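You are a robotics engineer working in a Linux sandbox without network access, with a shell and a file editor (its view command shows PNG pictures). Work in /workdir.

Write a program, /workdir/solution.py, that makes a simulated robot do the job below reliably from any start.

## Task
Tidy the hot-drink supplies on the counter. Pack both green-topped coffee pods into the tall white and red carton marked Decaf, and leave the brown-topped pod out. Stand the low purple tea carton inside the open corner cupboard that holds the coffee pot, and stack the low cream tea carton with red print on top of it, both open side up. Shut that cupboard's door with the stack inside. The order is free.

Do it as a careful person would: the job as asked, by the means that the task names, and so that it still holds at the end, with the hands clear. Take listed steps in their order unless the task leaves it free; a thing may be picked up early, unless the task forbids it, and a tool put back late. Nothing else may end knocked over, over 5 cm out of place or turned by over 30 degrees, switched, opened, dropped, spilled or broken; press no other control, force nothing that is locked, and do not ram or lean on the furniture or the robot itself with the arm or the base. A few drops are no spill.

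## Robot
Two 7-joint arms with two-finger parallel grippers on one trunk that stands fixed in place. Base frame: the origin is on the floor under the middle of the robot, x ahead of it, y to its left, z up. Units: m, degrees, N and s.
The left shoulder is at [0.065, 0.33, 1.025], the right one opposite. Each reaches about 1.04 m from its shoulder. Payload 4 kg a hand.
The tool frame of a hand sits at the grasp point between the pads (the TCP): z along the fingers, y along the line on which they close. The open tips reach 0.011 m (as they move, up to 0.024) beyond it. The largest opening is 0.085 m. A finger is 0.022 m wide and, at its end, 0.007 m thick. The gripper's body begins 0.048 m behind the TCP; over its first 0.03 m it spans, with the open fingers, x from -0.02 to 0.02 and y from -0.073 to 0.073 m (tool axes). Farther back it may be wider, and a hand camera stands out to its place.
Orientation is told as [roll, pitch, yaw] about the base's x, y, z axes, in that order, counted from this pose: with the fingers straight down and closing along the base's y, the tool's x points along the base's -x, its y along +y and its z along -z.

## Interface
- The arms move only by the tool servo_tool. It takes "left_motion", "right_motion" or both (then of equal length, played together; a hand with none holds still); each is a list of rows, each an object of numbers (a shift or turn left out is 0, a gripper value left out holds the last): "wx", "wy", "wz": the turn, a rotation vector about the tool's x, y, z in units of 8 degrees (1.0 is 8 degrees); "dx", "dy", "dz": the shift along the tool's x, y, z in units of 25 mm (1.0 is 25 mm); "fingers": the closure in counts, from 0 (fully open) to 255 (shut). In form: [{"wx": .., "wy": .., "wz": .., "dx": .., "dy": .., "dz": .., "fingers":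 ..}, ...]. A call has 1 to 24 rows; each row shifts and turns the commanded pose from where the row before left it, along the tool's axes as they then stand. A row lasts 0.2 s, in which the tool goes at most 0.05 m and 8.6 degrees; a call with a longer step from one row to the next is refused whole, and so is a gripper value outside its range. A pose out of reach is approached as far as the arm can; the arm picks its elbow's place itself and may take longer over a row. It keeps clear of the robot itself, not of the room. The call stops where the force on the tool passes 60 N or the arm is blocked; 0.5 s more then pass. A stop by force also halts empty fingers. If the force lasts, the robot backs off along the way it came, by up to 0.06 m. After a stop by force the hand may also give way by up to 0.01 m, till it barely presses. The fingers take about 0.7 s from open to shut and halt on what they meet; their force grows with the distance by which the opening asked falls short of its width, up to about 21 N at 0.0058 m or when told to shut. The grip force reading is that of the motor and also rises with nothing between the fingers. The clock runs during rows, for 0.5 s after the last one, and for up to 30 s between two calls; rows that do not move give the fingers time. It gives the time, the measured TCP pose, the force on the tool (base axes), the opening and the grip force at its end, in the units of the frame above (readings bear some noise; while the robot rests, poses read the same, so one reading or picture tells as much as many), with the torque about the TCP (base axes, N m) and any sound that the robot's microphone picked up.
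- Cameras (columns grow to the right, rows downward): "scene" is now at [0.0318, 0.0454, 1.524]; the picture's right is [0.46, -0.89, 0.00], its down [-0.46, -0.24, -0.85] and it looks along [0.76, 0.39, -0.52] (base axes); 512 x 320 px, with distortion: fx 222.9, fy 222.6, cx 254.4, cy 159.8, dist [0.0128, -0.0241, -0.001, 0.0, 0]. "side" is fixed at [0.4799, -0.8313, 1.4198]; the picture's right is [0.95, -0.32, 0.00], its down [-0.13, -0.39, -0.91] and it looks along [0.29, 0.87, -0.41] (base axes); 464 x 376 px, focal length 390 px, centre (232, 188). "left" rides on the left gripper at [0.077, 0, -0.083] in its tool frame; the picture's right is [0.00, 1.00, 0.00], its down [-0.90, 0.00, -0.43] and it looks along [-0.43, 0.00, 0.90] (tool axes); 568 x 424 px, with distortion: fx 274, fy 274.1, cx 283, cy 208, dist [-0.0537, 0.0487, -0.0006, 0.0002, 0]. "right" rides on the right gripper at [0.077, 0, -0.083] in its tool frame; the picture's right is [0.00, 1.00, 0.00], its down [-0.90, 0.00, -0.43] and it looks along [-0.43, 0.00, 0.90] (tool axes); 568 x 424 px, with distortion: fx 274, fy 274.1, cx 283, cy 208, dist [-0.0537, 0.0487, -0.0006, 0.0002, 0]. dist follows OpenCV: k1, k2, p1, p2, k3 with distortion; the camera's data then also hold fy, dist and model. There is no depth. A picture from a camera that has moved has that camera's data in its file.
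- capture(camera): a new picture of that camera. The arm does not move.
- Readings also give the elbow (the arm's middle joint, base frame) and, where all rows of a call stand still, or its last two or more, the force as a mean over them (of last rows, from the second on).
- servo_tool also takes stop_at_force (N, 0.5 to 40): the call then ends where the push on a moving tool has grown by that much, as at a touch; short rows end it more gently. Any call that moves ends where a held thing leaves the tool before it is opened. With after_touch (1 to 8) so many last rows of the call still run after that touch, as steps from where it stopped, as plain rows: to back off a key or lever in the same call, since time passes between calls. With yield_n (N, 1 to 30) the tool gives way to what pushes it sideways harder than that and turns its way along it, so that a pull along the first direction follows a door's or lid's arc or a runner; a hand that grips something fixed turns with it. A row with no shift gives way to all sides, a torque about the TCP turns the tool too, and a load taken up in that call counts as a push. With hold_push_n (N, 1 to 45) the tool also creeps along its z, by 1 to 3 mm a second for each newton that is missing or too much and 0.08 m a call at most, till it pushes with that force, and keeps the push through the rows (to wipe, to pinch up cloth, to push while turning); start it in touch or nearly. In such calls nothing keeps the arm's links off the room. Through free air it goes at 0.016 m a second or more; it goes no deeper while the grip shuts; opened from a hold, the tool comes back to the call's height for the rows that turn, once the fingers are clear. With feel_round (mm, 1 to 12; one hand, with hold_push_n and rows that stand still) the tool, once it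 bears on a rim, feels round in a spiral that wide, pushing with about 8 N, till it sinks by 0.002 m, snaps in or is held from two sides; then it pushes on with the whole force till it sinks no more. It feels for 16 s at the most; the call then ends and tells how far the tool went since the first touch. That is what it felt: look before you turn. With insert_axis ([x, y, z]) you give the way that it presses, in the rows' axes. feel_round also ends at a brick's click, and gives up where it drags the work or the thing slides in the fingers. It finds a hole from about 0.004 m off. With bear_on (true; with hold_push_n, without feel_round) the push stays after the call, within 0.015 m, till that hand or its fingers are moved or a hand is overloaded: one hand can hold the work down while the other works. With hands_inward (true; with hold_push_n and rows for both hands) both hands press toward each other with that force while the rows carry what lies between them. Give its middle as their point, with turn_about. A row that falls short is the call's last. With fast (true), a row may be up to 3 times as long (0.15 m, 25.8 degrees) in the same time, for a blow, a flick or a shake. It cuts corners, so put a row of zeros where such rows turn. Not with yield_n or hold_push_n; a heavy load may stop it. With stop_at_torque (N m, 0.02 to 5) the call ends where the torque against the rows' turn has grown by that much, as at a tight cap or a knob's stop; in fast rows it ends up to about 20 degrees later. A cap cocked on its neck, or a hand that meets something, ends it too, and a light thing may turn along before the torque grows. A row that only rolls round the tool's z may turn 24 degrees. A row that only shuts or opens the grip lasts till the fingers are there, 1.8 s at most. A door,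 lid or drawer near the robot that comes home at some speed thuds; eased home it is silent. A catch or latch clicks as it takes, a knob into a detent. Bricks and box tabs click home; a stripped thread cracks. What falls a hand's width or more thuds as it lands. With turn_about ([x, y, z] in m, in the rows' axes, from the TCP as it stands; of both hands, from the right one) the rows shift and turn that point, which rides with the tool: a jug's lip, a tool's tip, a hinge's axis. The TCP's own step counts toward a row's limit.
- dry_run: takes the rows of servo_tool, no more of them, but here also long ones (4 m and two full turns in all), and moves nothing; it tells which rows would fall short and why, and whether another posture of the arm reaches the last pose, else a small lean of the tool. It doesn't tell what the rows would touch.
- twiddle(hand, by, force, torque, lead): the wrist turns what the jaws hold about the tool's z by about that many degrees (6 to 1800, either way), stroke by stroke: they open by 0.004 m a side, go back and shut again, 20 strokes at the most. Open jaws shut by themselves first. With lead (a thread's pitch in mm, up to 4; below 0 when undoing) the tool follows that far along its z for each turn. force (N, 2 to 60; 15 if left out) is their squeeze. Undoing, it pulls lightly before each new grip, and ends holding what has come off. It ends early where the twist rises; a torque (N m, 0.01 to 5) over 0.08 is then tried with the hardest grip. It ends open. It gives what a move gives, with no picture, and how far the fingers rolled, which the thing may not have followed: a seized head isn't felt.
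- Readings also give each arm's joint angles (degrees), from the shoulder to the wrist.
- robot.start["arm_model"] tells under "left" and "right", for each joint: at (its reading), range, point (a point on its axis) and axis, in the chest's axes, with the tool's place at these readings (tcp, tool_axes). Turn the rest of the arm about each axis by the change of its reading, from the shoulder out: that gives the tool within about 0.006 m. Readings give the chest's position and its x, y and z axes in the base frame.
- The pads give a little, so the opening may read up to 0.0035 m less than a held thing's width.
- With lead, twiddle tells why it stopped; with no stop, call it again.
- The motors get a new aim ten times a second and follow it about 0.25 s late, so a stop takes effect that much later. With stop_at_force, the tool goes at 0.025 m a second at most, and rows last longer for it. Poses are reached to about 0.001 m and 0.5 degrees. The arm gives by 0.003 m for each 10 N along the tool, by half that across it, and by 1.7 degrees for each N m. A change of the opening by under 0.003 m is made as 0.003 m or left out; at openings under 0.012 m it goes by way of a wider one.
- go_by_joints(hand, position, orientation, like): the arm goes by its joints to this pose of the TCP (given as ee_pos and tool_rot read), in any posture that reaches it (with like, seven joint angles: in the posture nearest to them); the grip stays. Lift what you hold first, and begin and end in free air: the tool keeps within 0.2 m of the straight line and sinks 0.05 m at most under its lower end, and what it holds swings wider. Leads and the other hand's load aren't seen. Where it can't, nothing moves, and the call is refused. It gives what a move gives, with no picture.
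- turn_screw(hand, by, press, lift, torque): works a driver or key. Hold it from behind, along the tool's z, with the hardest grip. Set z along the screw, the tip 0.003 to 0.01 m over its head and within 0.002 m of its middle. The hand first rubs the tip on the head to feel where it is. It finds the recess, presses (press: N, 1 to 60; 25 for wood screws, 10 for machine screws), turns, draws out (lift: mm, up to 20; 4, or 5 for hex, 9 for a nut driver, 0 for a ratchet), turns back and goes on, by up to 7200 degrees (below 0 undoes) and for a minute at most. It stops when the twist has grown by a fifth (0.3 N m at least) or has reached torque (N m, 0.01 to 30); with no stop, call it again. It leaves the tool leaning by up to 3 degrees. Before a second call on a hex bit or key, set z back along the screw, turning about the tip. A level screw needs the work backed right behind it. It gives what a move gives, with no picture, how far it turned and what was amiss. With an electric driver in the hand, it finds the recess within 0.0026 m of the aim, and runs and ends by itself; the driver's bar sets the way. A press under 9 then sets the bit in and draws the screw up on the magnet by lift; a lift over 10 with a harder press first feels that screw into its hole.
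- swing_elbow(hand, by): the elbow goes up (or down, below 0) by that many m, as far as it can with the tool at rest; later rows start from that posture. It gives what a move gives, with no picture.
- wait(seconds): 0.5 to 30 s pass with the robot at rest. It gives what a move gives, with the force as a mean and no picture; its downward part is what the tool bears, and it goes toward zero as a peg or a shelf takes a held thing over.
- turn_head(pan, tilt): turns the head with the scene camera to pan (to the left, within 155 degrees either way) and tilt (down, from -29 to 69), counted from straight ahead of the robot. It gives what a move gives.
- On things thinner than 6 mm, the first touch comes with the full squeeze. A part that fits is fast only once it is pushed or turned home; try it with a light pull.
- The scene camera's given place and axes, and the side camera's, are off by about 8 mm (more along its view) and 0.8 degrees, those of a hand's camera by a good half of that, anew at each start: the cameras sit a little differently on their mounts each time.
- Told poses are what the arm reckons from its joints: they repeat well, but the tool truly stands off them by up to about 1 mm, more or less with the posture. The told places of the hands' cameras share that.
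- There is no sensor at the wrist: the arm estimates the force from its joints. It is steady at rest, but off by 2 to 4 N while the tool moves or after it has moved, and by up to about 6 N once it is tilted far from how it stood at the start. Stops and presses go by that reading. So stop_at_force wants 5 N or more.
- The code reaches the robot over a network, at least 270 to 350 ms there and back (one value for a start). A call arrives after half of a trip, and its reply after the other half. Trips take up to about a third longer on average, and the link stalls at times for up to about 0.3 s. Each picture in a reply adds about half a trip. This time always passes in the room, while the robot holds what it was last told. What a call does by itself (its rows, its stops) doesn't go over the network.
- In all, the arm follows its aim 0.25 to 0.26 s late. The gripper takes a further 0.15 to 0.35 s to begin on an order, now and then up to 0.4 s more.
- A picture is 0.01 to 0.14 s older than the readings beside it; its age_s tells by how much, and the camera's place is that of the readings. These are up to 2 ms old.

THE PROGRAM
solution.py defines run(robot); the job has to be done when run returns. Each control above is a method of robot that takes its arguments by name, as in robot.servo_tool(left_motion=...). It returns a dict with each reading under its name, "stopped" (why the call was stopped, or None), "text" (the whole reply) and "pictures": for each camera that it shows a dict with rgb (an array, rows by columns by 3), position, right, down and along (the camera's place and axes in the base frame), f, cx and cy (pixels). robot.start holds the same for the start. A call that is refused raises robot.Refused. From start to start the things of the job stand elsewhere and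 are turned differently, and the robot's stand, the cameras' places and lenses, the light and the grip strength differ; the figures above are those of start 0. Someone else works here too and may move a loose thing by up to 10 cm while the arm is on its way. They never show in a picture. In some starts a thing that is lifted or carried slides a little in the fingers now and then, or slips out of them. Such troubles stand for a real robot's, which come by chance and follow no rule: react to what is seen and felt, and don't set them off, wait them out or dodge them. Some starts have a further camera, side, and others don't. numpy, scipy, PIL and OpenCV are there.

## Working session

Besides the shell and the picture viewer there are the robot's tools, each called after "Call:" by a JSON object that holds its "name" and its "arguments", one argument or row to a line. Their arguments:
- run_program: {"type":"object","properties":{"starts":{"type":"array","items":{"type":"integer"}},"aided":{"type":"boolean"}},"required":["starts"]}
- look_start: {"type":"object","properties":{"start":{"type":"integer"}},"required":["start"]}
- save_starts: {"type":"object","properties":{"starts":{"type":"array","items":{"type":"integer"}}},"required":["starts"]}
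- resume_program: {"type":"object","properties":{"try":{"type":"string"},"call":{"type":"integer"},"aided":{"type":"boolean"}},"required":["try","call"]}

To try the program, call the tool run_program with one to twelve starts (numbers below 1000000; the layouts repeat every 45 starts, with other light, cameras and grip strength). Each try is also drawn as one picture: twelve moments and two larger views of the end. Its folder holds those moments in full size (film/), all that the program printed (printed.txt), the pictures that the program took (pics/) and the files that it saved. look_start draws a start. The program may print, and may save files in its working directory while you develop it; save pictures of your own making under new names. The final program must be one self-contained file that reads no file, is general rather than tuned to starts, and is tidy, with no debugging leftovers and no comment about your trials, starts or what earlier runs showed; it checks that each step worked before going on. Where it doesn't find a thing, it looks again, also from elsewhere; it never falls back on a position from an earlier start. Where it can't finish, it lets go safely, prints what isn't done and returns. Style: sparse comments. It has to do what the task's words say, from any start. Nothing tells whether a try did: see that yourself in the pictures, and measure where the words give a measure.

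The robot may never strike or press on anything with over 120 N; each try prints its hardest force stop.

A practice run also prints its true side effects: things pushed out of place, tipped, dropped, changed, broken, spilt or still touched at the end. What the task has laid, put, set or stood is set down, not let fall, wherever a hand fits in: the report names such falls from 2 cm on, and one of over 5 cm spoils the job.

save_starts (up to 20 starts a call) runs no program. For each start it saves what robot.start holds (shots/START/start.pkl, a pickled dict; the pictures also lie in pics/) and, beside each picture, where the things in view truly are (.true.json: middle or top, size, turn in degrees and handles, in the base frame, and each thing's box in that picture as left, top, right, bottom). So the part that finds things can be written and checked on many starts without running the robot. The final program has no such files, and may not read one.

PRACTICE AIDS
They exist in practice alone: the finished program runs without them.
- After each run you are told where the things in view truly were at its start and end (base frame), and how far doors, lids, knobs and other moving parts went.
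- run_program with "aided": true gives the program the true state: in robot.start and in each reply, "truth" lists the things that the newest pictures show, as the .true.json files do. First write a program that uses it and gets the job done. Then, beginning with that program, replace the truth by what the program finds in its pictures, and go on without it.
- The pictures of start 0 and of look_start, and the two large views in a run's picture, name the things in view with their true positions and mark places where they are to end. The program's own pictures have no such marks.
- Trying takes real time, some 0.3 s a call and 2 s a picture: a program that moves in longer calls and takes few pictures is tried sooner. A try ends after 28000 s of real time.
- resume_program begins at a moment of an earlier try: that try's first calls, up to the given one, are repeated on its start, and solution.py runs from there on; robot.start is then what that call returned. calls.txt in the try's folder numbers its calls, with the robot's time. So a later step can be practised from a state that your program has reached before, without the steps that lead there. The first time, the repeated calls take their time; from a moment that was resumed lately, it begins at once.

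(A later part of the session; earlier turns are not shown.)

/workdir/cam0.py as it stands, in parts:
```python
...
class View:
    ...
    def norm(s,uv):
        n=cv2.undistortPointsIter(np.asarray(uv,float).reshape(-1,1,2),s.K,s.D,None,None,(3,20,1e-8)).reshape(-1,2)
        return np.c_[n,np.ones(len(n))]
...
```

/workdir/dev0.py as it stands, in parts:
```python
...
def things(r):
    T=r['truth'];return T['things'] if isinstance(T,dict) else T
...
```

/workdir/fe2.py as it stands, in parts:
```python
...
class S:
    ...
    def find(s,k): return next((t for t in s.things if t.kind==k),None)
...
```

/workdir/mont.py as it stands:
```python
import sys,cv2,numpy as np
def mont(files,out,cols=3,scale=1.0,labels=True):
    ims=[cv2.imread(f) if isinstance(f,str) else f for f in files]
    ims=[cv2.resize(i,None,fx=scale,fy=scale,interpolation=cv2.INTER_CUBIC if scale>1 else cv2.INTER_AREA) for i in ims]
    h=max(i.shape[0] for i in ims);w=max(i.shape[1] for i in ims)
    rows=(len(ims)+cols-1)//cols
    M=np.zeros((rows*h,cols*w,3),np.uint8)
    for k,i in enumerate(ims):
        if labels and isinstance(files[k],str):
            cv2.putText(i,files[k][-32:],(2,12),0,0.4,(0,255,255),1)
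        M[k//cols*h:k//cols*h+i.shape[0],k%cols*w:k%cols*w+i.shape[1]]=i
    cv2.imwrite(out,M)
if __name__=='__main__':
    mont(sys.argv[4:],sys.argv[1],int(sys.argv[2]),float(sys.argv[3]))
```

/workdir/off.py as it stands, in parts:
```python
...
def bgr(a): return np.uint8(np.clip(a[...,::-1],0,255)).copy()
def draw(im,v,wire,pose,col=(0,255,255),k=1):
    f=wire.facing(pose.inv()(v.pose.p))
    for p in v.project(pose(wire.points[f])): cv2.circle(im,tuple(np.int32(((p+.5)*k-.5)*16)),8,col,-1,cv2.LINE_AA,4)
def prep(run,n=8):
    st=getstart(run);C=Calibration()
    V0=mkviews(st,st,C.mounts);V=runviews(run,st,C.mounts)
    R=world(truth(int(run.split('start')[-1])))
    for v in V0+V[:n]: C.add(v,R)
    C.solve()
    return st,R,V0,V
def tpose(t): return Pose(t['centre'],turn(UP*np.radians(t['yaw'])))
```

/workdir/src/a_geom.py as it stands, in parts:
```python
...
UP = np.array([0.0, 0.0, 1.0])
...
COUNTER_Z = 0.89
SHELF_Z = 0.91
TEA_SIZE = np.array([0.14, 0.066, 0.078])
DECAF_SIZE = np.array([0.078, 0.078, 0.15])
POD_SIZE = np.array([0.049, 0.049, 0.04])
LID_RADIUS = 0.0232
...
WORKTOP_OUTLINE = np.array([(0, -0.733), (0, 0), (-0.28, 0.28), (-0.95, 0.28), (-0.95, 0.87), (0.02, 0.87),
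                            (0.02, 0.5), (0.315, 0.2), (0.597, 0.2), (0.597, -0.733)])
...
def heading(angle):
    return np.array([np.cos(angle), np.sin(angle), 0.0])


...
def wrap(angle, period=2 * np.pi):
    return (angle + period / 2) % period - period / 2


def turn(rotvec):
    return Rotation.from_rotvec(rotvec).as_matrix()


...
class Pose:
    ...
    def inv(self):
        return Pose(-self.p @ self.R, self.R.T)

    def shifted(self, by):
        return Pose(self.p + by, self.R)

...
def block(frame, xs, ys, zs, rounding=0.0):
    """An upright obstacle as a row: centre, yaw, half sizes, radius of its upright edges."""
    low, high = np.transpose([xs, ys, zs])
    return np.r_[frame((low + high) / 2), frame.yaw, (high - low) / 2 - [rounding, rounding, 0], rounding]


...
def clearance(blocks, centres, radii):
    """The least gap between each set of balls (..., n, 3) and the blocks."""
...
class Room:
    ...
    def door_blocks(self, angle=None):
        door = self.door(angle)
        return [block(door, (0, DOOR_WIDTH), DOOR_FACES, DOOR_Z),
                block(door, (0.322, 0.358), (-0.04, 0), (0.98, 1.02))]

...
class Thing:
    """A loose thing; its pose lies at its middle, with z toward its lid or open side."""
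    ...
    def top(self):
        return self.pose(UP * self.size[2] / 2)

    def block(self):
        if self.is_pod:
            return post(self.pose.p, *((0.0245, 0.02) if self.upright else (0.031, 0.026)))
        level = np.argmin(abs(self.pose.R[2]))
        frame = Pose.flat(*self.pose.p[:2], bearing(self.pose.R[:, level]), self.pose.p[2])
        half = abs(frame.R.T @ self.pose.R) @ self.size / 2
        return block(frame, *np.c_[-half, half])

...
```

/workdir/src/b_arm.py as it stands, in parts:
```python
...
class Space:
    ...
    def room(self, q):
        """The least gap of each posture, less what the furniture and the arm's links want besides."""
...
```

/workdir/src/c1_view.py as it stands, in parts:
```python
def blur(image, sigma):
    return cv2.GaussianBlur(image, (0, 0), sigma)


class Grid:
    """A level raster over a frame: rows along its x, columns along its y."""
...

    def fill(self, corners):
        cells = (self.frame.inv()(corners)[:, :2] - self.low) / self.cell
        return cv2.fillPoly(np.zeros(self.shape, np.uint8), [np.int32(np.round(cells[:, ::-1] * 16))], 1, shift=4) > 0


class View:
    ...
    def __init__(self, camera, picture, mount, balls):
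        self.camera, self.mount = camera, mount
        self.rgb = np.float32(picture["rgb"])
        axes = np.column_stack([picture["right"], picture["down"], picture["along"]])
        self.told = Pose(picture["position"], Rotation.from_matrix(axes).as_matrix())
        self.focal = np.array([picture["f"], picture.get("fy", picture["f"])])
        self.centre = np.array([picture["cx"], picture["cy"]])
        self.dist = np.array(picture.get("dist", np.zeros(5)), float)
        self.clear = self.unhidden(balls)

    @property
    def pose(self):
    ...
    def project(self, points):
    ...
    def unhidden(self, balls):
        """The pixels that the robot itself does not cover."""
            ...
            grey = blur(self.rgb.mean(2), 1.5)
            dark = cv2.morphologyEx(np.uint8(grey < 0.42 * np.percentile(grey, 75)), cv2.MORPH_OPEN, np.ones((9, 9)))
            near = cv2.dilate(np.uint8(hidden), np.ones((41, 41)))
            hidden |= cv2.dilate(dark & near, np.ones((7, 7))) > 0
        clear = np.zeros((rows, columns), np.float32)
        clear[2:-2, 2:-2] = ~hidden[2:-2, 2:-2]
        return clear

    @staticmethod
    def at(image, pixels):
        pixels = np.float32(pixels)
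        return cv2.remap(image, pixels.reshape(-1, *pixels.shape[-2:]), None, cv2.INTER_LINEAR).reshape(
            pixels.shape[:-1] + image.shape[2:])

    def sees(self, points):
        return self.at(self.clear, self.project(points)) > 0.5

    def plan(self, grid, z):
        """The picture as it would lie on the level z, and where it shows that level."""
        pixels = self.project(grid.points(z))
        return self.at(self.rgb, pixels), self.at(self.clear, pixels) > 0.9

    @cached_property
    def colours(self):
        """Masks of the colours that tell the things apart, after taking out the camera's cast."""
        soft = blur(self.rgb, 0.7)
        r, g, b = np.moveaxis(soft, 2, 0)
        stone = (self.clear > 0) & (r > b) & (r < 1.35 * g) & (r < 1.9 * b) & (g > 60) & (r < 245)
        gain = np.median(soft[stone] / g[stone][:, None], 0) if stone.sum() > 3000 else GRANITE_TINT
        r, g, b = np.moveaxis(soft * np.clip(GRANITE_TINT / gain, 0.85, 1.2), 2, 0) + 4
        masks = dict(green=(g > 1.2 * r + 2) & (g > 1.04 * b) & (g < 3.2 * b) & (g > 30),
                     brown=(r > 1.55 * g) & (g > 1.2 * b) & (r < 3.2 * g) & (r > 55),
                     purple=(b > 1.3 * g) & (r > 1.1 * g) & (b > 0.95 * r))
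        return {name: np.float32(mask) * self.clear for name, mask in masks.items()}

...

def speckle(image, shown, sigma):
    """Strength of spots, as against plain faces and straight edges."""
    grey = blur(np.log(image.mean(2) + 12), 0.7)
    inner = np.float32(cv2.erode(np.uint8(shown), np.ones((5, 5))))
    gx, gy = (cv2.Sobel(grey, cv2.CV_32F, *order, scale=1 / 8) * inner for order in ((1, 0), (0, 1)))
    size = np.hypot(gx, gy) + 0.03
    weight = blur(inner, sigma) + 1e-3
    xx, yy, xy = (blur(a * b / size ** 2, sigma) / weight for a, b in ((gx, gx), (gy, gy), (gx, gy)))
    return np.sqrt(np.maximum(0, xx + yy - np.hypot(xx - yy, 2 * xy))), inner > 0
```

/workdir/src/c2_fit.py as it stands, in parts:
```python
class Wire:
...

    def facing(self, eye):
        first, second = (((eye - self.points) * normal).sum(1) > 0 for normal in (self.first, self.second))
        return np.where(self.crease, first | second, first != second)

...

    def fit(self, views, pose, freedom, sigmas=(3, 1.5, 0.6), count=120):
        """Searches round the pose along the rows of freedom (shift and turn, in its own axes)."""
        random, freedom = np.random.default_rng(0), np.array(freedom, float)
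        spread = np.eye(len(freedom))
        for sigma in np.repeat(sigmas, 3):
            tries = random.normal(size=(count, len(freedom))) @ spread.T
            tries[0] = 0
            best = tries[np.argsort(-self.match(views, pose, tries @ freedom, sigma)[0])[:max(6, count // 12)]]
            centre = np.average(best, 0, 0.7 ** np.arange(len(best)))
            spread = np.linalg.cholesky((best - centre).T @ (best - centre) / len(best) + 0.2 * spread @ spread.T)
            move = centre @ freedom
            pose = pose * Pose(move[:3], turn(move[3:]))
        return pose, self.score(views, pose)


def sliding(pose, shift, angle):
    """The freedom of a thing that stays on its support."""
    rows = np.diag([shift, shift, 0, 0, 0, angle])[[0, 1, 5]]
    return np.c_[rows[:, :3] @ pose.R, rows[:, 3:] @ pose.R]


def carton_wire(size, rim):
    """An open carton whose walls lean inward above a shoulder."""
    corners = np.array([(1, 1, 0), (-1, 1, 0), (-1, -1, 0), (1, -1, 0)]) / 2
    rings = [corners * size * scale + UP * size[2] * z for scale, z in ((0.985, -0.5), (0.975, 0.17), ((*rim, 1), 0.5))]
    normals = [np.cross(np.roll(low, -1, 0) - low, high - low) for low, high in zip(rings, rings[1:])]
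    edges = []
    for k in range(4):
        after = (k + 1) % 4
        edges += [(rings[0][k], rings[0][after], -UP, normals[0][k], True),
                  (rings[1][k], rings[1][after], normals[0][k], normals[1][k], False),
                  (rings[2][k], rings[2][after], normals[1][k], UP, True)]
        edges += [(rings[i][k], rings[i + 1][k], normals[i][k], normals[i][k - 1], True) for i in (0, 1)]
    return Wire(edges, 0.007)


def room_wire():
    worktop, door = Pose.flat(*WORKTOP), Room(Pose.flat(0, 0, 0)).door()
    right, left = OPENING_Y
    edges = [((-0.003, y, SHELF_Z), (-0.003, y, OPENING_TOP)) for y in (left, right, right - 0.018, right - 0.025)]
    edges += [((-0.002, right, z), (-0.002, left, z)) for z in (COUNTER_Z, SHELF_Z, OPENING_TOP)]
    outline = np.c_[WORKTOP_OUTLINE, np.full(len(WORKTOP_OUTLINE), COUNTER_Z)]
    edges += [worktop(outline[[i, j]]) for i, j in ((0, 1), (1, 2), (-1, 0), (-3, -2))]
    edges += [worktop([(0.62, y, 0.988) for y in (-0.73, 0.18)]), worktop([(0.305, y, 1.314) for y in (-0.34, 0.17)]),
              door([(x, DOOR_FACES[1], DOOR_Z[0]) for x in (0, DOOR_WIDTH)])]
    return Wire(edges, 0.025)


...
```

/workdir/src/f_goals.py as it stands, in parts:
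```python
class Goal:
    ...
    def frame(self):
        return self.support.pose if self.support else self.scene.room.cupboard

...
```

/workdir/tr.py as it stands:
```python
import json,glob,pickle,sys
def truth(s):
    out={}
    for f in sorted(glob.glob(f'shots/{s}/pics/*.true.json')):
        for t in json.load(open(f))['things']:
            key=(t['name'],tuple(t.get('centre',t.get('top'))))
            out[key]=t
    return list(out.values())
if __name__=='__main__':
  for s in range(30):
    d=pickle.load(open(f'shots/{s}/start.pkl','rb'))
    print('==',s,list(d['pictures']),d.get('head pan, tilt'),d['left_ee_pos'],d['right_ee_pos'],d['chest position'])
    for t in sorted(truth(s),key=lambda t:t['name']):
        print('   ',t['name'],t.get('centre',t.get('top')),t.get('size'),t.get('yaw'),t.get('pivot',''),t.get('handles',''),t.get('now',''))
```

View /workdir/v/m.png

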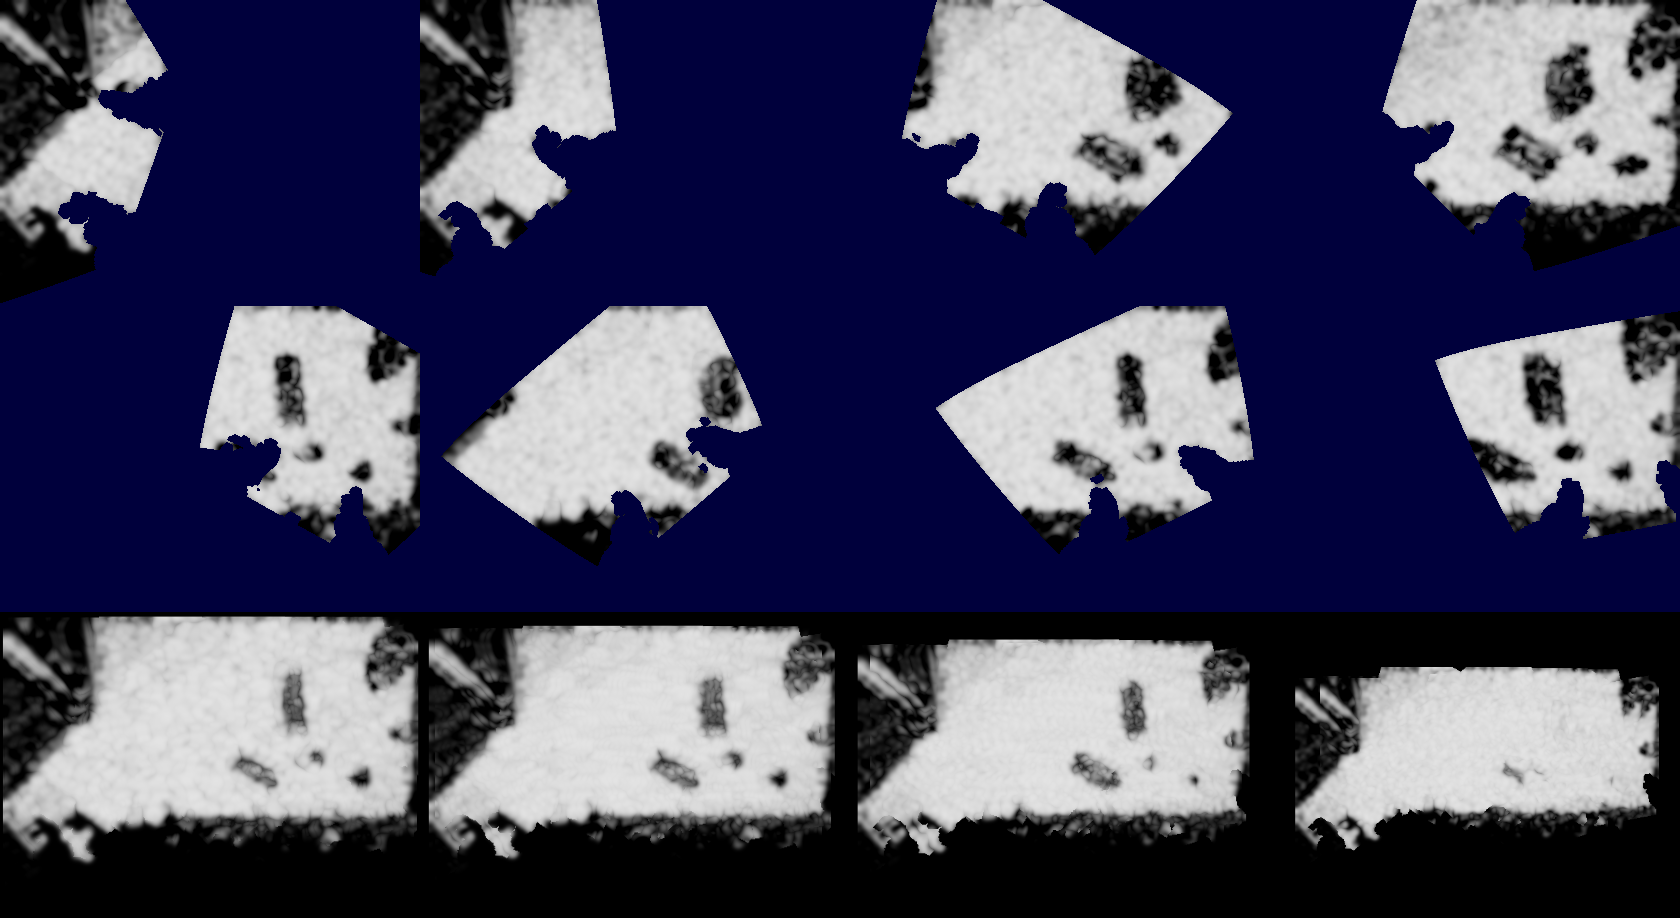

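```bash
cd /workdir; python3 - <<'E'
import re
s=open('src/c1_view.py').read()
old=s[s.index("    @cached_property\n    def edges"):s.index("def speckle")]
new='''    def edges(self, sigma):
        """A blurred field of doubled edge direction, in which speckle averages out, and what is in clear sight."""
        if not self.fields:
            soft = blur(np.sqrt(self.rgb + 4), 0.8)
            gx, gy = (cv2.Sobel(soft, cv2.CV_32F, *order, scale=1 / 8) for order in ((1, 0), (0, 1)))
            xx, yy, xy = (gx * gx).sum(2), (gy * gy).sum(2), (gx * gy).sum(2)
            scale = self.clear / (cv2.dilate(xx + yy, np.ones((5, 5))) + 0.12)
            self.fields[0] = np.dstack([(xx - yy) * scale, 2 * xy * scale])
        sigma = min((0.6, 1.5, 3, 6, 12), key=lambda level: abs(np.log(level / sigma)))
        if sigma not in self.fields:
            self.fields[sigma] = np.dstack([blur(self.fields[0], sigma) * max(1, 0.8 * sigma), self.clear])
        return self.fields[sigma]


'''
s=s.replace(old,new).replace("        self.clear = self.unhidden(balls)\n","        self.clear = self.unhidden(balls)\n        self.fields = {}\n")
open('src/c1_view.py','w').write(s)
s=open('src/c2_fit.py').read()
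old=s[s.index("    def facing"):s.index("    def fit(")]
new='''    def facing(self, eyes):
        first, second = (eyes @ normal.T > (self.points * normal).sum(1) for normal in (self.first, self.second))
        return np.where(self.crease, first | second, first != second)

    def match(self, views, p, R, sigma):
        """For a batch of poses and each view: the length of the edges that lie on the picture's, and of those in sight."""
        out = np.zeros((2, len(views), len(p)))
        Rt = R.transpose(0, 2, 1)
        points, steps = np.float32(p[:, None] + self.points @ Rt), np.float32(self.steps @ Rt)
        for k, view in enumerate(views):
            towards = view.pose.p - p
            pose, point = np.nonzero(self.facing((Rt @ towards[..., None])[..., 0]))
            pixels = view.project(points[pose, point])
            field = view.at(view.edges(sigma * max(1, 0.3 / np.linalg.norm(towards.mean(0)))), pixels)
            shown = field[:, 2] > 0.5
            pose, point, field = pose[shown], point[shown], field[shown]
            u, v = (view.project(points[pose, point] + steps[pose, point]) - pixels[shown]).T
            length = np.hypot(u, v) + 1e-6
            weight = np.minimum(length, 8)
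            along = (field[:, 0] * (v * v - u * u) - field[:, 1] * 2 * u * v) / length ** 2
            out[:, k] = np.bincount(pose, weight * along, len(p)), np.bincount(pose, weight, len(p))
        return out

    def scores(self, views, p, R, sigma):
        found, shown = self.match(views, p, R, sigma).sum(1)
        return found / (0.7 * shown + 0.3 * shown.max() + 40)

    def score(self, views, pose):
        return self.scores(views, pose.p[None], pose.R[None], 0.6)[0]

'''
s=s.replace(old,new)
s=s.replace('''            best = tries[np.argsort(-self.match(views, pose, tries @ freedom, sigma)[0])[:max(6, count // 12)]]
''','''            moves = tries @ freedom
            scores = self.scores(views, pose(moves[:, :3]), pose.R @ turn(moves[:, 3:]), sigma)
            best = tries[np.argsort(-scores)[:max(6, count // 12)]]
''')
old=s[s.index("def carton_wire"):s.index("def room_wire")]
new='''class Shape(Wire):
    """A body lofted through rings of corners, from its base to its top, with sample points on its walls and top."""

    def __init__(self, rings, angular):
        normals = [np.cross(np.roll(low, -1, 0) - low, high - low) for low, high in zip(rings, rings[1:])]
        normals = [np.tile(-UP, (len(rings[0]), 1)), *normals, np.tile(UP, (len(rings[0]), 1))]
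        edges, walls = [], []
        for i, k in itertools.product(range(len(rings)), range(len(rings[0]))):
            edges.append((rings[i][k - 1], rings[i][k], normals[i][k - 1], normals[i + 1][k - 1], i in (0, len(rings) - 1)))
            if i:
                edges.append((rings[i - 1][k], rings[i][k], normals[i][k], normals[i][k - 1], angular))
                for u, v in itertools.product(np.linspace(0.1, 0.9, 6) if angular else [0.5], (0.2, 0.5, 0.8)):
                    low, high = ((1 - u) * ring[k - 1] + u * ring[k] for ring in rings[i - 1:i + 1])
                    walls.append([*(low + v * (high - low)), *normals[i][k - 1] / np.linalg.norm(normals[i][k - 1])])
        super().__init__(edges, 0.007)
        self.walls = np.array(walls)
        self.top = np.array([[*(corner * (part, part, 1)), *UP] for corner in rings[-1] for part in (0.3, 0.6, 0.85)])


def carton_shape(*rings):
    return Shape([np.array([(x, y, z), (-x, y, z), (-x, -y, z), (x, -y, z)]) / 1000 for x, y, z in rings], True)


def pod_shape():
    circle = np.array([heading(angle) for angle in np.radians(np.arange(0, 360, 18))])
    return Shape([radius * circle + z * UP for radius, z in ((0.018, -0.02), (LID_RADIUS, 0.02))], False)


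SHAPES = dict(purple=carton_shape((68.2, 28, -39), (67.5, 29.3, 8), (63, 23, 39)),
              cream=carton_shape((68, 31, -39), (67.8, 31.2, 11), (62, 24.5, 40)),
              decaf=carton_shape((36.7, 36.7, -75), (38, 38, 26), (31.5, 31.5, 76)),
              green=pod_shape(), brown=pod_shape())


'''
s=s.replace(old,new)
open('src/c2_fit.py','w').write(s)
s=open('src/c1_view.py').read()
old=s[s.index("    @staticmethod\n    def at"):s.index("    def sees")]
new='''    @staticmethod
    def at(image, pixels):
        flat = np.float32(pixels).reshape(-1, 2)
        rows = np.resize(flat, (len(flat) // 1000 + 1, 1000, 2))
        values = cv2.remap(image, rows, None, cv2.INTER_LINEAR).reshape(-1, *image.shape[2:])
        return values[:len(flat)].reshape(np.shape(pixels)[:-1] + image.shape[2:])

'''
s=s.replace(old,new)
open('src/c1_view.py','w').write(s)
E
cat > t15.py <<'E'
from off import *
KIND={'decaf coffee pod':'green','dark roast coffee pod':'brown','coffee pod box':'decaf','tea box':'tea'}
def kindof(t,run):
    k=KIND[t['name']]
    if k!='tea': return k
    return None
ims=[]
for run in ('runs/015_start0','runs/015_start5','runs/015_start24'):
    st,R,V0,V=prep(run)
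    U={(t['name'],tuple(t['centre'])):t for v in V[2:8] for t in v.T if t['name'] in KIND}
    for t in U.values():
        k=KIND[t['name']];P=tpose(t);t0=time.time()
        if k=='tea': k='purple' if np.mean([v.at(v.colours['purple'],v.project(P(SHAPES['cream'].walls[:,:3]))).mean() for v in V[2:8]])>0.08 else 'cream'
        w=SHAPES[k]
        F,sc=w.fit(V[2:8],P.shifted([0.004,-0.004,0]),sliding(P,0.006,0.08))
        print(run[-7:],k,(F.p-P.p)*1000,'%.1f'%np.degrees((P.inv()*F).yaw),'%.2f %.2f'%(sc,w.score(V[2:8],P)),'%.1fs'%(time.time()-t0),np.array([w.score([v],F) for v in V[2:8]]))
        if k in('green','brown'):
          for v in V[2:8]:
            c=v.project(P.p)
            if 40<c[0]<528 and 20<c[1]<380:
                im=cv2.resize(bgr(v.rgb),None,fx=4,fy=4,interpolation=cv2.INTER_CUBIC);draw(im,v,w,F,k=4)
                ims.append(cv2.getRectSubPix(im,(280,280),tuple(map(float,c*4))))
mont(ims[:24],'v/m.png',6)
E
python3 t15.py
```

```text
_start0 green [-0.5    0.894  0.   ] -7.3 0.45 0.39 0.2s [0.324 0.341 0.384 0.    0.441 0.38 ]
_start0 decaf [-0.863  1.161  0.   ] -0.3 0.40 0.35 0.1s [0.    0.308 0.384 0.    0.354 0.379]
_start0 green [-0.301  1.072  0.   ] -10.7 0.42 0.34 0.0s [0.    0.277 0.364 0.    0.018 0.434]
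_start0 purple [-0.435  1.764  0.   ] -0.1 0.29 0.23 0.2s [0.335 0.34  0.221 0.311 0.215 0.262]
_start0 cream [ 0.034 -0.064  0.   ] 0.8 0.37 0.36 0.1s [0.345 0.378 0.203 0.351 0.367 0.344]
_start0 brown [-0.823  2.187  0.   ] 6.6 0.37 0.29 0.1s [0.    0.197 0.352 0.    0.338 0.343]
_start5 green [-0.58  0.29  0.  ] 8.9 0.40 0.36 0.2s [0.338 0.339 0.176 0.31  0.342 0.343]
_start5 decaf [-0.132 -0.791  0.   ] -0.5 0.39 0.38 0.1s [0.    0.286 0.424 0.    0.369 0.338]
_start5 green [-1.157  0.093  0.   ] -7.3 0.33 0.23 0.1s [ 0.239  0.239  0.406 -0.016  0.393  0.248]
_start5 purple [0.207 0.777 0.   ] 0.2 0.36 0.34 0.3s [0.325 0.317 0.354 0.311 0.34  0.346]
_start5 cream [-0.761  1.08   0.   ] -0.7 0.32 0.25 0.2s [0.269 0.309 0.    0.313 0.318 0.   ]
_start5 brown [-0.287 -0.707  0.   ] -8.2 0.39 0.34 0.1s [0.01  0.274 0.311 0.    0.361 0.404]
start24 green [ 0.287 -0.331  0.   ] 7.7 0.48 0.45 0.2s [0.376 0.425 0.418 0.381 0.437 0.332]
start24 decaf [0.009 0.079 0.   ] -0.8 0.37 0.36 0.1s [0.264 0.312 0.357 0.367 0.378 0.316]
start24 green [ 0.059 -0.441  0.   ] -8.1 0.46 0.44 0.1s [0.357 0.376 0.4   0.076 0.469 0.387]
start24 purple [ 1.053 -0.282  0.   ] -0.2 0.32 0.30 0.2s [0.287 0.339 0.079 0.282 0.332 0.242]
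start24 cream [ 0.384 -0.924  0.   ] -0.4 0.35 0.29 0.1s [0.315 0.307 0.282 0.351 0.368 0.326]
start24 brown [-0.262 -0.07   0.   ] -11.1 0.44 0.43 0.1s [0.333 0.361 0.381 0.4   0.386 0.32 ]
```

View /workdir/v/m.png

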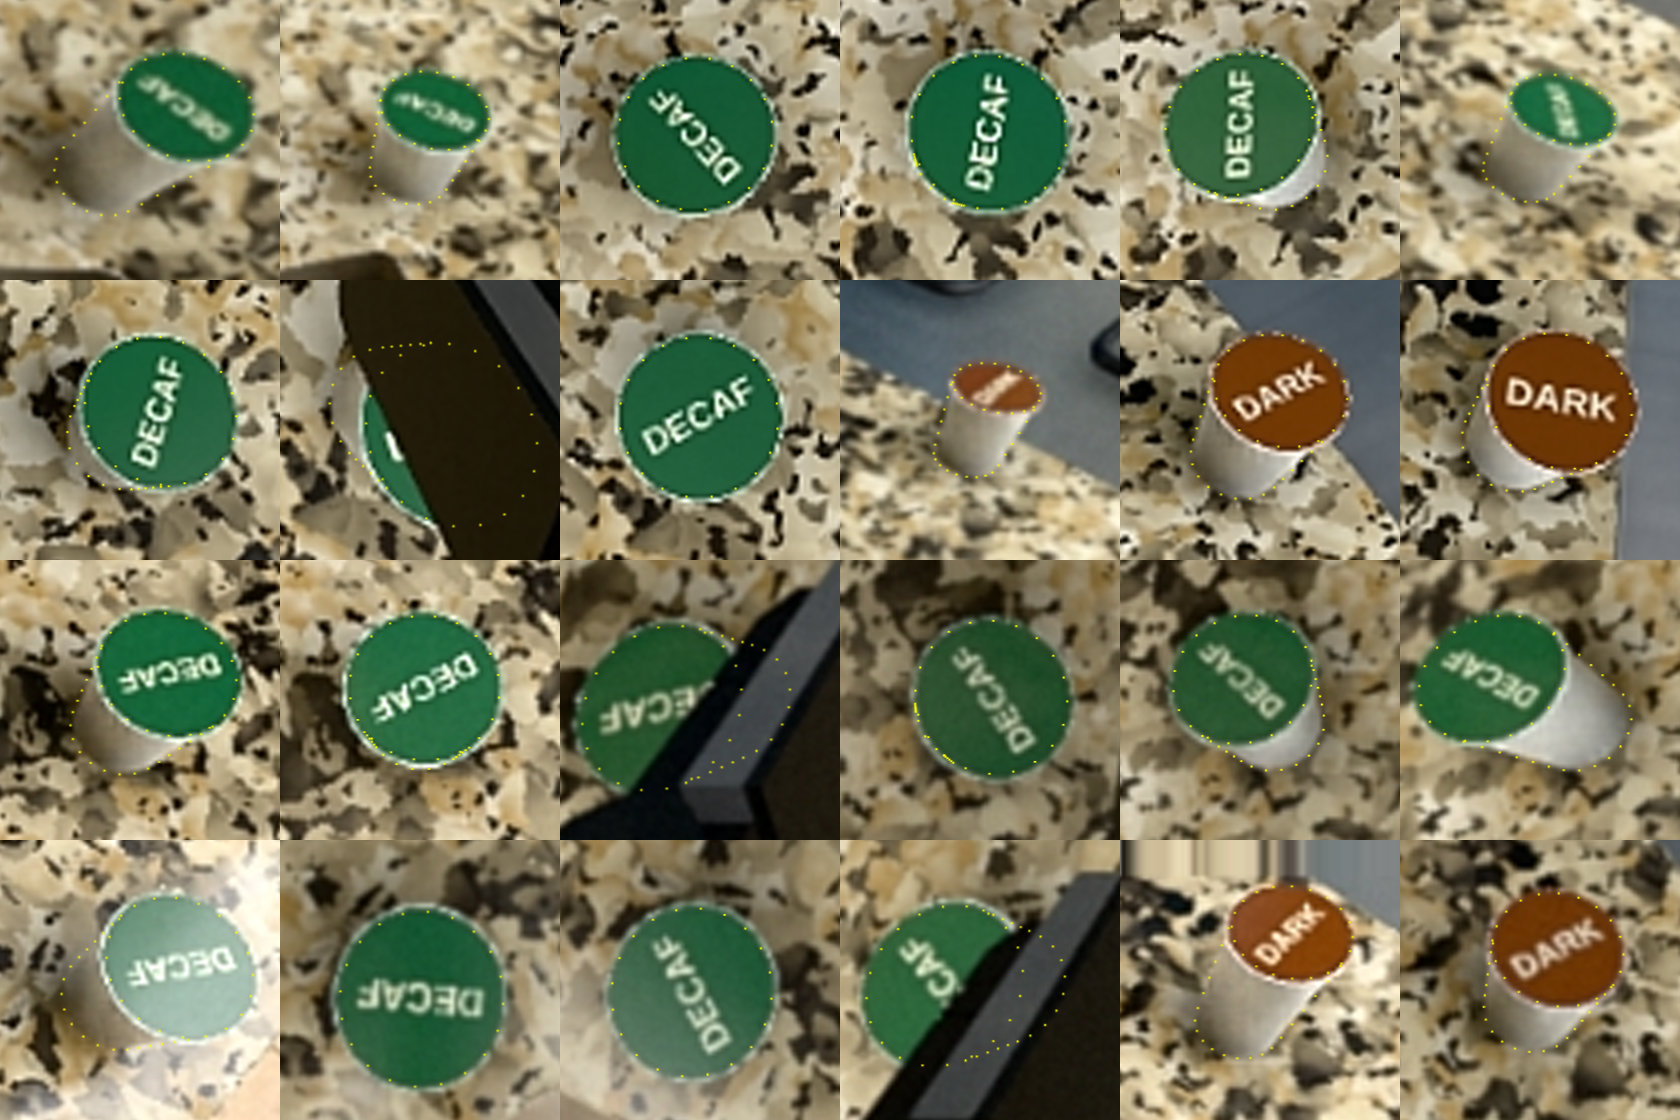

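```bash
cd /workdir; sed -n 1,100p src/c2_fit.py
```

```text
class Wire:
    """Straight edges as rows of points. An edge given with its two faces' normals shows only when they let it."""

    def __init__(self, edges, spacing):
        rows = []
        for a, b, *faces in edges:
            a, b = np.array(a, float), np.array(b, float)
            n = max(1, round(np.linalg.norm(b - a) / spacing))
            first, second, crease = faces or (UP, -UP, True)
            rows += [np.r_[a + (b - a) * (k + 0.5) / n, (b - a) / n, first, second, crease] for k in range(n)]
        self.points, self.steps, self.first, self.second, crease = np.split(np.array(rows), [3, 6, 9, 12], 1)
        self.crease = crease[:, 0] > 0

    def facing(self, eyes):
        first, second = (eyes @ normal.T > (self.points * normal).sum(1) for normal in (self.first, self.second))
        return np.where(self.crease, first | second, first != second)

    def match(self, views, p, R, sigma):
        """For a batch of poses and each view: the length of the edges that lie on the picture's, and of those in sight."""
        out = np.zeros((2, len(views), len(p)))
        Rt = R.transpose(0, 2, 1)
        points, steps = np.float32(p[:, None] + self.points @ Rt), np.float32(self.steps @ Rt)
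        for k, view in enumerate(views):
            towards = view.pose.p - p
            pose, point = np.nonzero(self.facing((Rt @ towards[..., None])[..., 0]))
            pixels = view.project(points[pose, point])
            field = view.at(view.edges(sigma * max(1, 0.3 / np.linalg.norm(towards.mean(0)))), pixels)
            shown = field[:, 2] > 0.5
            pose, point, field = pose[shown], point[shown], field[shown]
            u, v = (view.project(points[pose, point] + steps[pose, point]) - pixels[shown]).T
            length = np.hypot(u, v) + 1e-6
            weight = np.minimum(length, 8)
            along = (field[:, 0] * (v * v - u * u) - field[:, 1] * 2 * u * v) / length ** 2
            out[:, k] = np.bincount(pose, weight * along, len(p)), np.bincount(pose, weight, len(p))
        return out

    def scores(self, views, p, R, sigma):
        found, shown = self.match(views, p, R, sigma).sum(1)
        return found / (0.7 * shown + 0.3 * shown.max() + 40)

    def score(self, views, pose):
        return self.scores(views, pose.p[None], pose.R[None], 0.6)[0]

    def fit(self, views, pose, freedom, sigmas=(3, 1.5, 0.6), count=120):
        """Searches round the pose along the rows of freedom (shift and turn, in its own axes)."""
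        random, freedom = np.random.default_rng(0), np.array(freedom, float)
        spread = np.eye(len(freedom))
        for sigma in np.repeat(sigmas, 3):
            tries = random.normal(size=(count, len(freedom))) @ spread.T
            tries[0] = 0
            moves = tries @ freedom
            scores = self.scores(views, pose(moves[:, :3]), pose.R @ turn(moves[:, 3:]), sigma)
            best = tries[np.argsort(-scores)[:max(6, count // 12)]]
            centre = np.average(best, 0, 0.7 ** np.arange(len(best)))
            spread = np.linalg.cholesky((best - centre).T @ (best - centre) / len(best) + 0.2 * spread @ spread.T)
            move = centre @ freedom
            pose = pose * Pose(move[:3], turn(move[3:]))
        return pose, self.score(views, pose)


def sliding(pose, shift, angle):
    """The freedom of a thing that stays on its support."""
    rows = np.diag([shift, shift, 0, 0, 0, angle])[[0, 1, 5]]
    return np.c_[rows[:, :3] @ pose.R, rows[:, 3:] @ pose.R]


class Shape(Wire):
    """A body lofted through rings of corners, from its base to its top, with sample points on its walls and top."""

    def __init__(self, rings, angular):
        normals = [np.cross(np.roll(low, -1, 0) - low, high - low) for low, high in zip(rings, rings[1:])]
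        normals = [np.tile(-UP, (len(rings[0]), 1)), *normals, np.tile(UP, (len(rings[0]), 1))]
        edges, walls = [], []
        for i, k in itertools.product(range(len(rings)), range(len(rings[0]))):
            edges.append((rings[i][k - 1], rings[i][k], normals[i][k - 1], normals[i + 1][k - 1], i in (0, len(rings) - 1)))
            if i:
                edges.append((rings[i - 1][k], rings[i][k], normals[i][k], normals[i][k - 1], angular))
                for u, v in itertools.product(np.linspace(0.1, 0.9, 6) if angular else [0.5], (0.2, 0.5, 0.8)):
                    low, high = ((1 - u) * ring[k - 1] + u * ring[k] for ring in rings[i - 1:i + 1])
                    walls.append([*(low + v * (high - low)), *normals[i][k - 1] / np.linalg.norm(normals[i][k - 1])])
        super().__init__(edges, 0.007)
        self.walls = np.array(walls)
        self.top = np.array([[*(corner * (part, part, 1)), *UP] for corner in rings[-1] for part in (0.3, 0.6, 0.85)])


def carton_shape(*rings):
    return Shape([np.array([(x, y, z), (-x, y, z), (-x, -y, z), (x, -y, z)]) / 1000 for x, y, z in rings], True)


def pod_shape():
    circle = np.array([heading(angle) for angle in np.radians(np.arange(0, 360, 18))])
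    return Shape([radius * circle + z * UP for radius, z in ((0.018, -0.02), (LID_RADIUS, 0.02))], False)


SHAPES = dict(purple=carton_shape((68.2, 28, -39), (67.5, 29.3, 8), (63, 23, 39)),
              cream=carton_shape((68, 31, -39), (67.8, 31.2, 11), (62, 24.5, 40)),
              decaf=carton_shape((36.7, 36.7, -75), (38, 38, 26), (31.5, 31.5, 76)),
              green=pod_shape(), brown=pod_shape())
```

```bash
cd /workdir; python3 - <<'E'
s=open('src/c2_fit.py').read()
s=s.replace("((0.018, -0.02), (LID_RADIUS, 0.02))","((0.017, -0.02), (LID_RADIUS, 0.02))")
s+='''

class Granite:
    """Tells where a picture shows the bare worktop: there its specks agree with those in other pictures."""

    def __init__(self, room):
        self.grid = Grid(room.worktop, (-0.45, 0.6), (-0.75, 0.6), 0.003)
        self.fine = Grid(room.worktop, (-0.45075, 0.6), (-0.75075, 0.6), 0.0015)
        self.grains = []

    def grain(self, view):
        image, shown = view.plan(self.fine, COUNTER_Z)
        grey, weight = (cv2.resize(np.float32(layer), self.grid.shape[::-1], interpolation=cv2.INTER_AREA)
                        for layer in (np.log(image.mean(2) + 20) * shown, shown))
        sharp, soft = (blur(grey, sigma) / (blur(weight, sigma) + 1e-3) for sigma in (0.8, 2.5))
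        specks = (sharp - soft) * (weight > 0.9)
        return view.pose.p, specks / (np.sqrt(blur(specks ** 2, 2)) + 0.02)

    def learn(self, views):
        self.grains = self.grains[:16] + [self.grain(view) for view in views]

    def bare(self, view, points):
        """Whether bare worktop shows in the picture where the points lie."""
        if view.agreement is None:
            eye, own = self.grain(view)
            view.agreement = np.zeros(self.grid.shape, np.float32)
            for other_eye, other in self.grains:
                if np.linalg.norm(eye - other_eye) > 0.08:
                    power = (blur(own ** 2 * (other != 0), 3) + 0.1) * (blur(other ** 2 * (own != 0), 3) + 0.1)
                    view.agreement = np.maximum(view.agreement, blur(own * other, 3) / np.sqrt(power))
        eye = view.pose.p
        behind = eye + (points - eye) * (eye[2] - COUNTER_Z) / np.maximum(eye[2] - points[..., 2:], 1e-3)
        return view.at(view.agreement, self.grid.cells(behind)[..., ::-1]) > 0.65
'''
open('src/c2_fit.py','w').write(s)
s=open('src/c1_view.py').read()
s=s.replace('''    def fill(self, corners):
        cells = (self.frame.inv()(corners)[:, :2] - self.low) / self.cell
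        return cv2.fillPoly(np.zeros(self.shape, np.uint8), [np.int32(np.round(cells[:, ::-1] * 16))], 1, shift=4) > 0
''','''    def cells(self, points):
        return (self.frame.inv()(points)[..., :2] - self.low) / self.cell

    def fill(self, corners):
        outline = np.int32(np.round(self.cells(corners)[:, ::-1] * 16))
        return cv2.fillPoly(np.zeros(self.shape, np.uint8), [outline], 1, shift=4) > 0
''')
s=s.replace("        self.fields = {}\n","        self.fields, self.agreement = {}, None\n")
s=s.replace("green=(g > 1.2 * r + 2) & (g > 1.04 * b) & (g < 3.2 * b) & (g > 30)","green=(g > 1.06 * r + 6) & (g > 1.04 * b) & (g > 30)")
s=s.replace("brown=(r > 1.55 * g) & (g > 1.2 * b) & (r < 3.2 * g) & (r > 55)","brown=(r > 1.4 * g) & (g > 1.15 * b) & (r < 3.2 * g) & (r > 45)")
open('src/c1_view.py','w').write(s)
E
cat > src/d2_finder.py <<'E'
def stances(kind, tumbled):
    """The ways in which a thing can rest, each as its tilt, its middle's height and the headings to try."""
    if kind not in ("green", "brown"):
        size = DECAF_SIZE if kind == "decaf" else TEA_SIZE
        return [(np.eye(3), size[2] / 2, np.arange(0, 90 if kind == "decaf" else 180, 7.5))]
    if not tumbled:
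        return [(np.eye(3), POD_SIZE[2] / 2, [0])]
    return [(turn((np.pi, 0, 0)), POD_SIZE[2] / 2, [0]), (turn((0, np.radians(80), 0)), 0.021, np.arange(0, 360, 15))]


class Finder:
    """Lays the things' shapes over pictures and judges how well they fit."""

    def __init__(self, room):
        self.room, self.granite = room, Granite(room)

    def unobstructed(self, thing, views, others):
        blocks = self.room.blocks() + self.room.door_blocks() + [other.block() for other in others]
        share = np.linspace(0.1, 1, 60)[:, None]
        return [view for view in views if clearance(blocks, view.pose.p + share * (thing.pose.p - view.pose.p), 0) > -0.012]

    def evidence(self, thing, views):
        """The length of its edges in sight, and the shares of them that fit, of its colour and of bare worktop."""
        shape, pose = SHAPES[thing.kind], thing.pose
        found, shown = shape.match(views, pose.p[None], pose.R[None], 0.6).sum((1, 2))
        skin, tint = (shape.top, thing.kind) if thing.is_pod else (shape.walls, "purple")
        points, core = pose(skin[:, :3]), pose(0.7 * shape.walls[:, :3])
        tinted, bare = [], []
        for view in views:
            towards = view.pose.p - points
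            facing = (towards * (skin[:, 3:] @ pose.R.T)).sum(1) > 0.15 * np.linalg.norm(towards, axis=1)
            tinted += list(view.at(view.colours[tint], view.project(points))[facing & view.sees(points)])
            bare += list(self.granite.bare(view, core)[view.sees(core)])
        return shown, found / (shown + 40), np.mean(tinted) if len(tinted) > 8 else None, np.sum(bare) / (len(bare) + 5)

    def merit(self, thing, views):
        """Above zero if the pictures show the thing at its pose."""
        shown, fit, colour, bare = self.evidence(thing, views)
        wrong = colour is not None and (colour > 0.15 if thing.kind in ("cream", "decaf") else colour < 0.25)
        return -1 if wrong or bare > 0.4 else (fit - 0.16) * np.sqrt(shown)

    def refit(self, thing, views, others, reach=0.005):
        """The thing where it fits best near its pose, with its merit."""
        views = self.unobstructed(thing, views, others)
        if not views:
            return thing, 0
        swivel = 0 if thing.is_pod and abs(thing.pose.R[2, 2]) > 0.9 else 14 * reach
        fitted = Thing(thing.kind, SHAPES[thing.kind].fit(views, thing.pose, sliding(thing.pose, reach, swivel))[0])
        return fitted, self.merit(fitted, views)

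    def spots(self, region):
        """Points on the worktop and on the cupboard's shelf, within a region (centre, radius) if one is given."""
        worktop = Grid(self.room.worktop, (-0.45, 0.58), (-0.73, 0.5), 0.007)
        outline = self.room.worktop(np.c_[WORKTOP_OUTLINE, np.zeros(len(WORKTOP_OUTLINE))])
        levels = [worktop.points(COUNTER_Z)[worktop.fill(outline)],
                  Grid(self.room.cupboard, (0, 0.25), (-0.15, 0.15), 0.007).points(SHELF_Z).reshape(-1, 3)]
        return [points[np.linalg.norm((points - region[0])[:, :2], axis=1) < region[1]] if region else points for points in levels]

    def guesses(self, kind, views, others, spots, stance):
        """The likeliest poses among those that neither bare worktop nor another thing rules out."""
        shape, (tilt, height, headings) = SHAPES[kind], stance
        blocks = [other.block() for other in others]

        def solid(points):
            return ~np.any([self.granite.bare(view, points) for view in views], 0)

        spots = spots + height * UP
        spots = spots[solid(spots) & np.any([view.sees(spots) for view in views], 0) & (clearance(blocks, spots[:, None], 0) > 0.012)]
        core = 0.7 * shape.walls[::7, :3]
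        ranked = []
        for R in turn(np.radians(headings)[:, None] * UP) @ tilt:
            p = spots[solid(spots[:, None] + core @ R.T).mean(1) > 0.7] if len(spots) else spots
            if len(p):
                found, shown = shape.match(views, p, np.tile(R, (len(p), 1, 1)), 3).sum(1)
                gain = found - 0.04 * shown
                if kind in ("green", "brown") and R[2, 2] > 0.9:
                    gain += 60 * sum(view.at(view.colours[kind], view.project(p[:, None] + shape.top[::4, :3])).mean(1) for view in views)
                ranked += [(gain[i], Pose(p[i], R)) for i in np.argsort(-gain)[:200]]
        kept = []
        for _, pose in sorted(ranked, key=lambda guess: -guess[0])[:600]:
            if len(kept) < 5 and all(shift > 0.02 or twist > 0.4 for shift, twist in map(pose.gap, kept)):
                kept.append(pose)
        return kept

    def search(self, kind, views, others, region=None, tumbled=False):
        """The best find of a thing of this kind, with its merit."""
        finds = [(None, 0)]
        for spots, stance in itertools.product(self.spots(region), stances(kind, tumbled)):
            if len(spots):
                finds += [self.refit(Thing(kind, pose), views, others) for pose in self.guesses(kind, views, others, spots, stance)]
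        return max(finds, key=lambda find: find[1])
E
cat > t16.py <<'E'
from off import *
KIND={'decaf coffee pod':'green','dark roast coffee pod':'brown','coffee pod box':'decaf','tea box':'tea'}
for run in sys.argv[1:]:
    st,R,V0,V=prep(run);V=V[:8]
    F=Finder(R);F.granite.learn(V);things=[]
    U=[t for v in V for t in v.T if t['name'] in KIND]
    oe=F.merit
    for k,tum in [(k,False) for k in('purple','decaf','cream','green','green','brown','green','cream','decaf','purple','brown')]+[('green',True)]:
        t0=time.time();L=[]
        def mer(th,vs):
            m=oe(th,vs);L.append((F.evidence(th,vs),th,m));return m
        F.merit=mer
        th,m=F.search(k,V,things,tumbled=tum)
        L.sort(key=lambda l:-(l[2] if th else l[0][1]))
        fm=lambda e:'(%.0f %.2f %s %.2f)'%(e[0],e[1],'-' if e[2] is None else '%.2f'%e[2],e[3])
        if th:
            t=min(U,key=lambda t:np.linalg.norm(th.pose.p-t['centre']));things.append(th)
            print(run[-7:],k,'%.1f'%m,(th.pose.p-t['centre'])*1000,'%.1f'%wrap(np.degrees(th.pose.yaw)-t['yaw'],90),fm(L[0][0]),'%.1fs'%(time.time()-t0))
        else: print('   none',k,[fm(l[0]) for l in L[:3]],R.worktop.inv()(L[0][1].pose.p) if L else '','%.1fs'%(time.time()-t0))
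E
timeout 550 python3 t16.py runs/015_start0 runs/015_start5 runs/015_start24
```

```text
_start0 purple 7.2 [-0.444  1.753  0.   ] -0.1 (2962 0.29 0.57 0.00) 13.6s
_start0 decaf 7.9 [-0.872  1.167  0.   ] -0.3 (1101 0.40 0.00 0.00) 8.2s
_start0 cream 11.3 [ 0.032 -0.05   0.   ] 0.8 (2937 0.37 0.00 0.01) 10.8s
_start0 green 7.5 [-0.587  0.882  0.   ] -13.0 (737 0.43 1.00 0.11) 0.9s
_start0 green 4.4 [-0.18   1.258  0.   ] -39.0 (426 0.37 1.00 0.00) 0.9s
_start0 brown 5.3 [-0.869  2.369  0.   ] 0.0 (634 0.37 0.77 0.01) 1.3s
   none green ['(184 0.21 0.00 0.00)', '(224 0.13 0.00 0.00)', '(216 0.08 0.00 0.05)'] [-0.05   0.052  0.91 ] 0.9s
_start0 cream 0.8 [118.725 589.247  20.   ] -13.8 (1034 0.18 0.00 0.00) 10.7s
   none decaf ['(958 0.15 0.00 0.04)', '(708 0.15 0.00 0.29)', '(1008 0.14 0.00 0.10)'] [0.31  0.306 0.985] 8.4s
   none purple ['(319 0.18 0.00 0.01)', '(656 0.17 0.00 0.00)', '(656 0.17 0.00 0.00)'] [ 0.456 -0.62   0.929] 9.6s
   none brown ['(184 0.21 0.00 0.00)', '(224 0.13 0.00 0.00)', '(541 0.08 0.00 0.15)'] [-0.05   0.052  0.91 ] 1.0s
   none green ['(504 0.21 0.00 0.03)', '(213 0.13 - 0.00)', '(393 0.13 0.00 0.00)'] [ 0.258 -0.724  0.911] 5.0s
_start5 purple 10.3 [0.224 0.757 0.   ] 0.2 (2816 0.36 0.67 0.01) 13.4s
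_start5 decaf 9.0 [-0.141 -0.814  0.   ] -0.5 (1526 0.39 0.00 0.00) 8.8s
_start5 cream 6.7 [-0.759  1.068  0.   ] -0.7 (1661 0.32 0.00 0.00) 11.7s
_start5 green 6.3 [-0.581  0.455  0.   ] 18.0 (823 0.38 0.98 0.00) 1.0s
_start5 green 3.5 [-1.188  0.199  0.   ] 36.0 (748 0.29 0.95 0.00) 0.9s
_start5 brown 5.7 [-0.292 -0.689  0.   ] 0.0 (687 0.38 0.80 0.00) 0.8s
   none green ['(188 0.21 0.00 0.00)', '(369 0.10 0.00 0.34)', '(393 0.10 0.00 0.00)'] [-0.053  0.049  0.91 ] 0.7s
_start5 cream 0.7 [ 50.739 -27.783 -36.   ] 7.0 (93 0.23 0.00 0.00) 11.0s
_start5 decaf 0.7 [213.089 381.573  56.   ] 6.9 (1196 0.18 0.00 0.02) 8.0s
_start5 purple 4.7 [-0.684  0.991  0.   ] -1.9 (1421 0.28 0.67 0.00) 11.2s
   none brown ['(188 0.21 0.00 0.00)', '(230 0.15 0.00 0.00)', '(369 0.10 0.00 0.34)'] [-0.053  0.049  0.91 ] 1.1s
_start5 green 0.3 [-91.535 -32.611 -18.   ] -13.0 (279 0.18 - 0.00) 5.8s
start24 purple 8.1 [ 1.119 -0.841  0.   ] -0.4 (2480 0.32 0.71 0.00) 12.6s
start24 decaf 10.2 [0.017 0.098 0.   ] -0.8 (2328 0.37 0.00 0.01) 9.1s
start24 cream 9.8 [ 0.363 -0.95   0.   ] -0.4 (2535 0.35 0.00 0.05) 11.6s
start24 green 10.1 [ 0.154 -0.372  0.   ] 41.0 (935 0.49 1.00 0.05) 0.9s
start24 green 8.5 [ 0.038 -0.342  0.   ] 4.0 (779 0.47 1.00 0.00) 0.9s
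start24 brown 8.8 [-0.283  0.056  0.   ] -45.0 (915 0.45 0.79 0.01) 0.8s
   none green ['(188 0.13 0.00 0.00)', '(215 0.12 0.00 0.08)', '(224 0.10 0.00 0.51)'] [-0.157  0.231  0.91 ] 0.7s
start24 cream 0.5 [160.987 361.03   20.   ] -3.3 (1238 0.17 0.00 0.02) 10.9s
start24 decaf 0.2 [195.79  309.939  56.   ] -8.3 (1134 0.16 0.00 0.01) 7.4s
   none purple ['(1014 0.14 0.00 0.15)', '(979 0.14 0.00 0.09)', '(1064 0.13 0.00 0.00)'] [-0.007 -0.708  0.929] 9.7s
   none brown ['(188 0.13 0.00 0.00)', '(215 0.12 0.00 0.08)', '(224 0.10 0.00 0.51)'] [-0.157  0.231  0.91 ] 0.6s
   none green ['(355 0.15 0.00 0.20)', '(116 0.14 - 0.00)', '(150 0.12 - 0.39)'] [-0.005 -0.145  0.911] 5.3s
```

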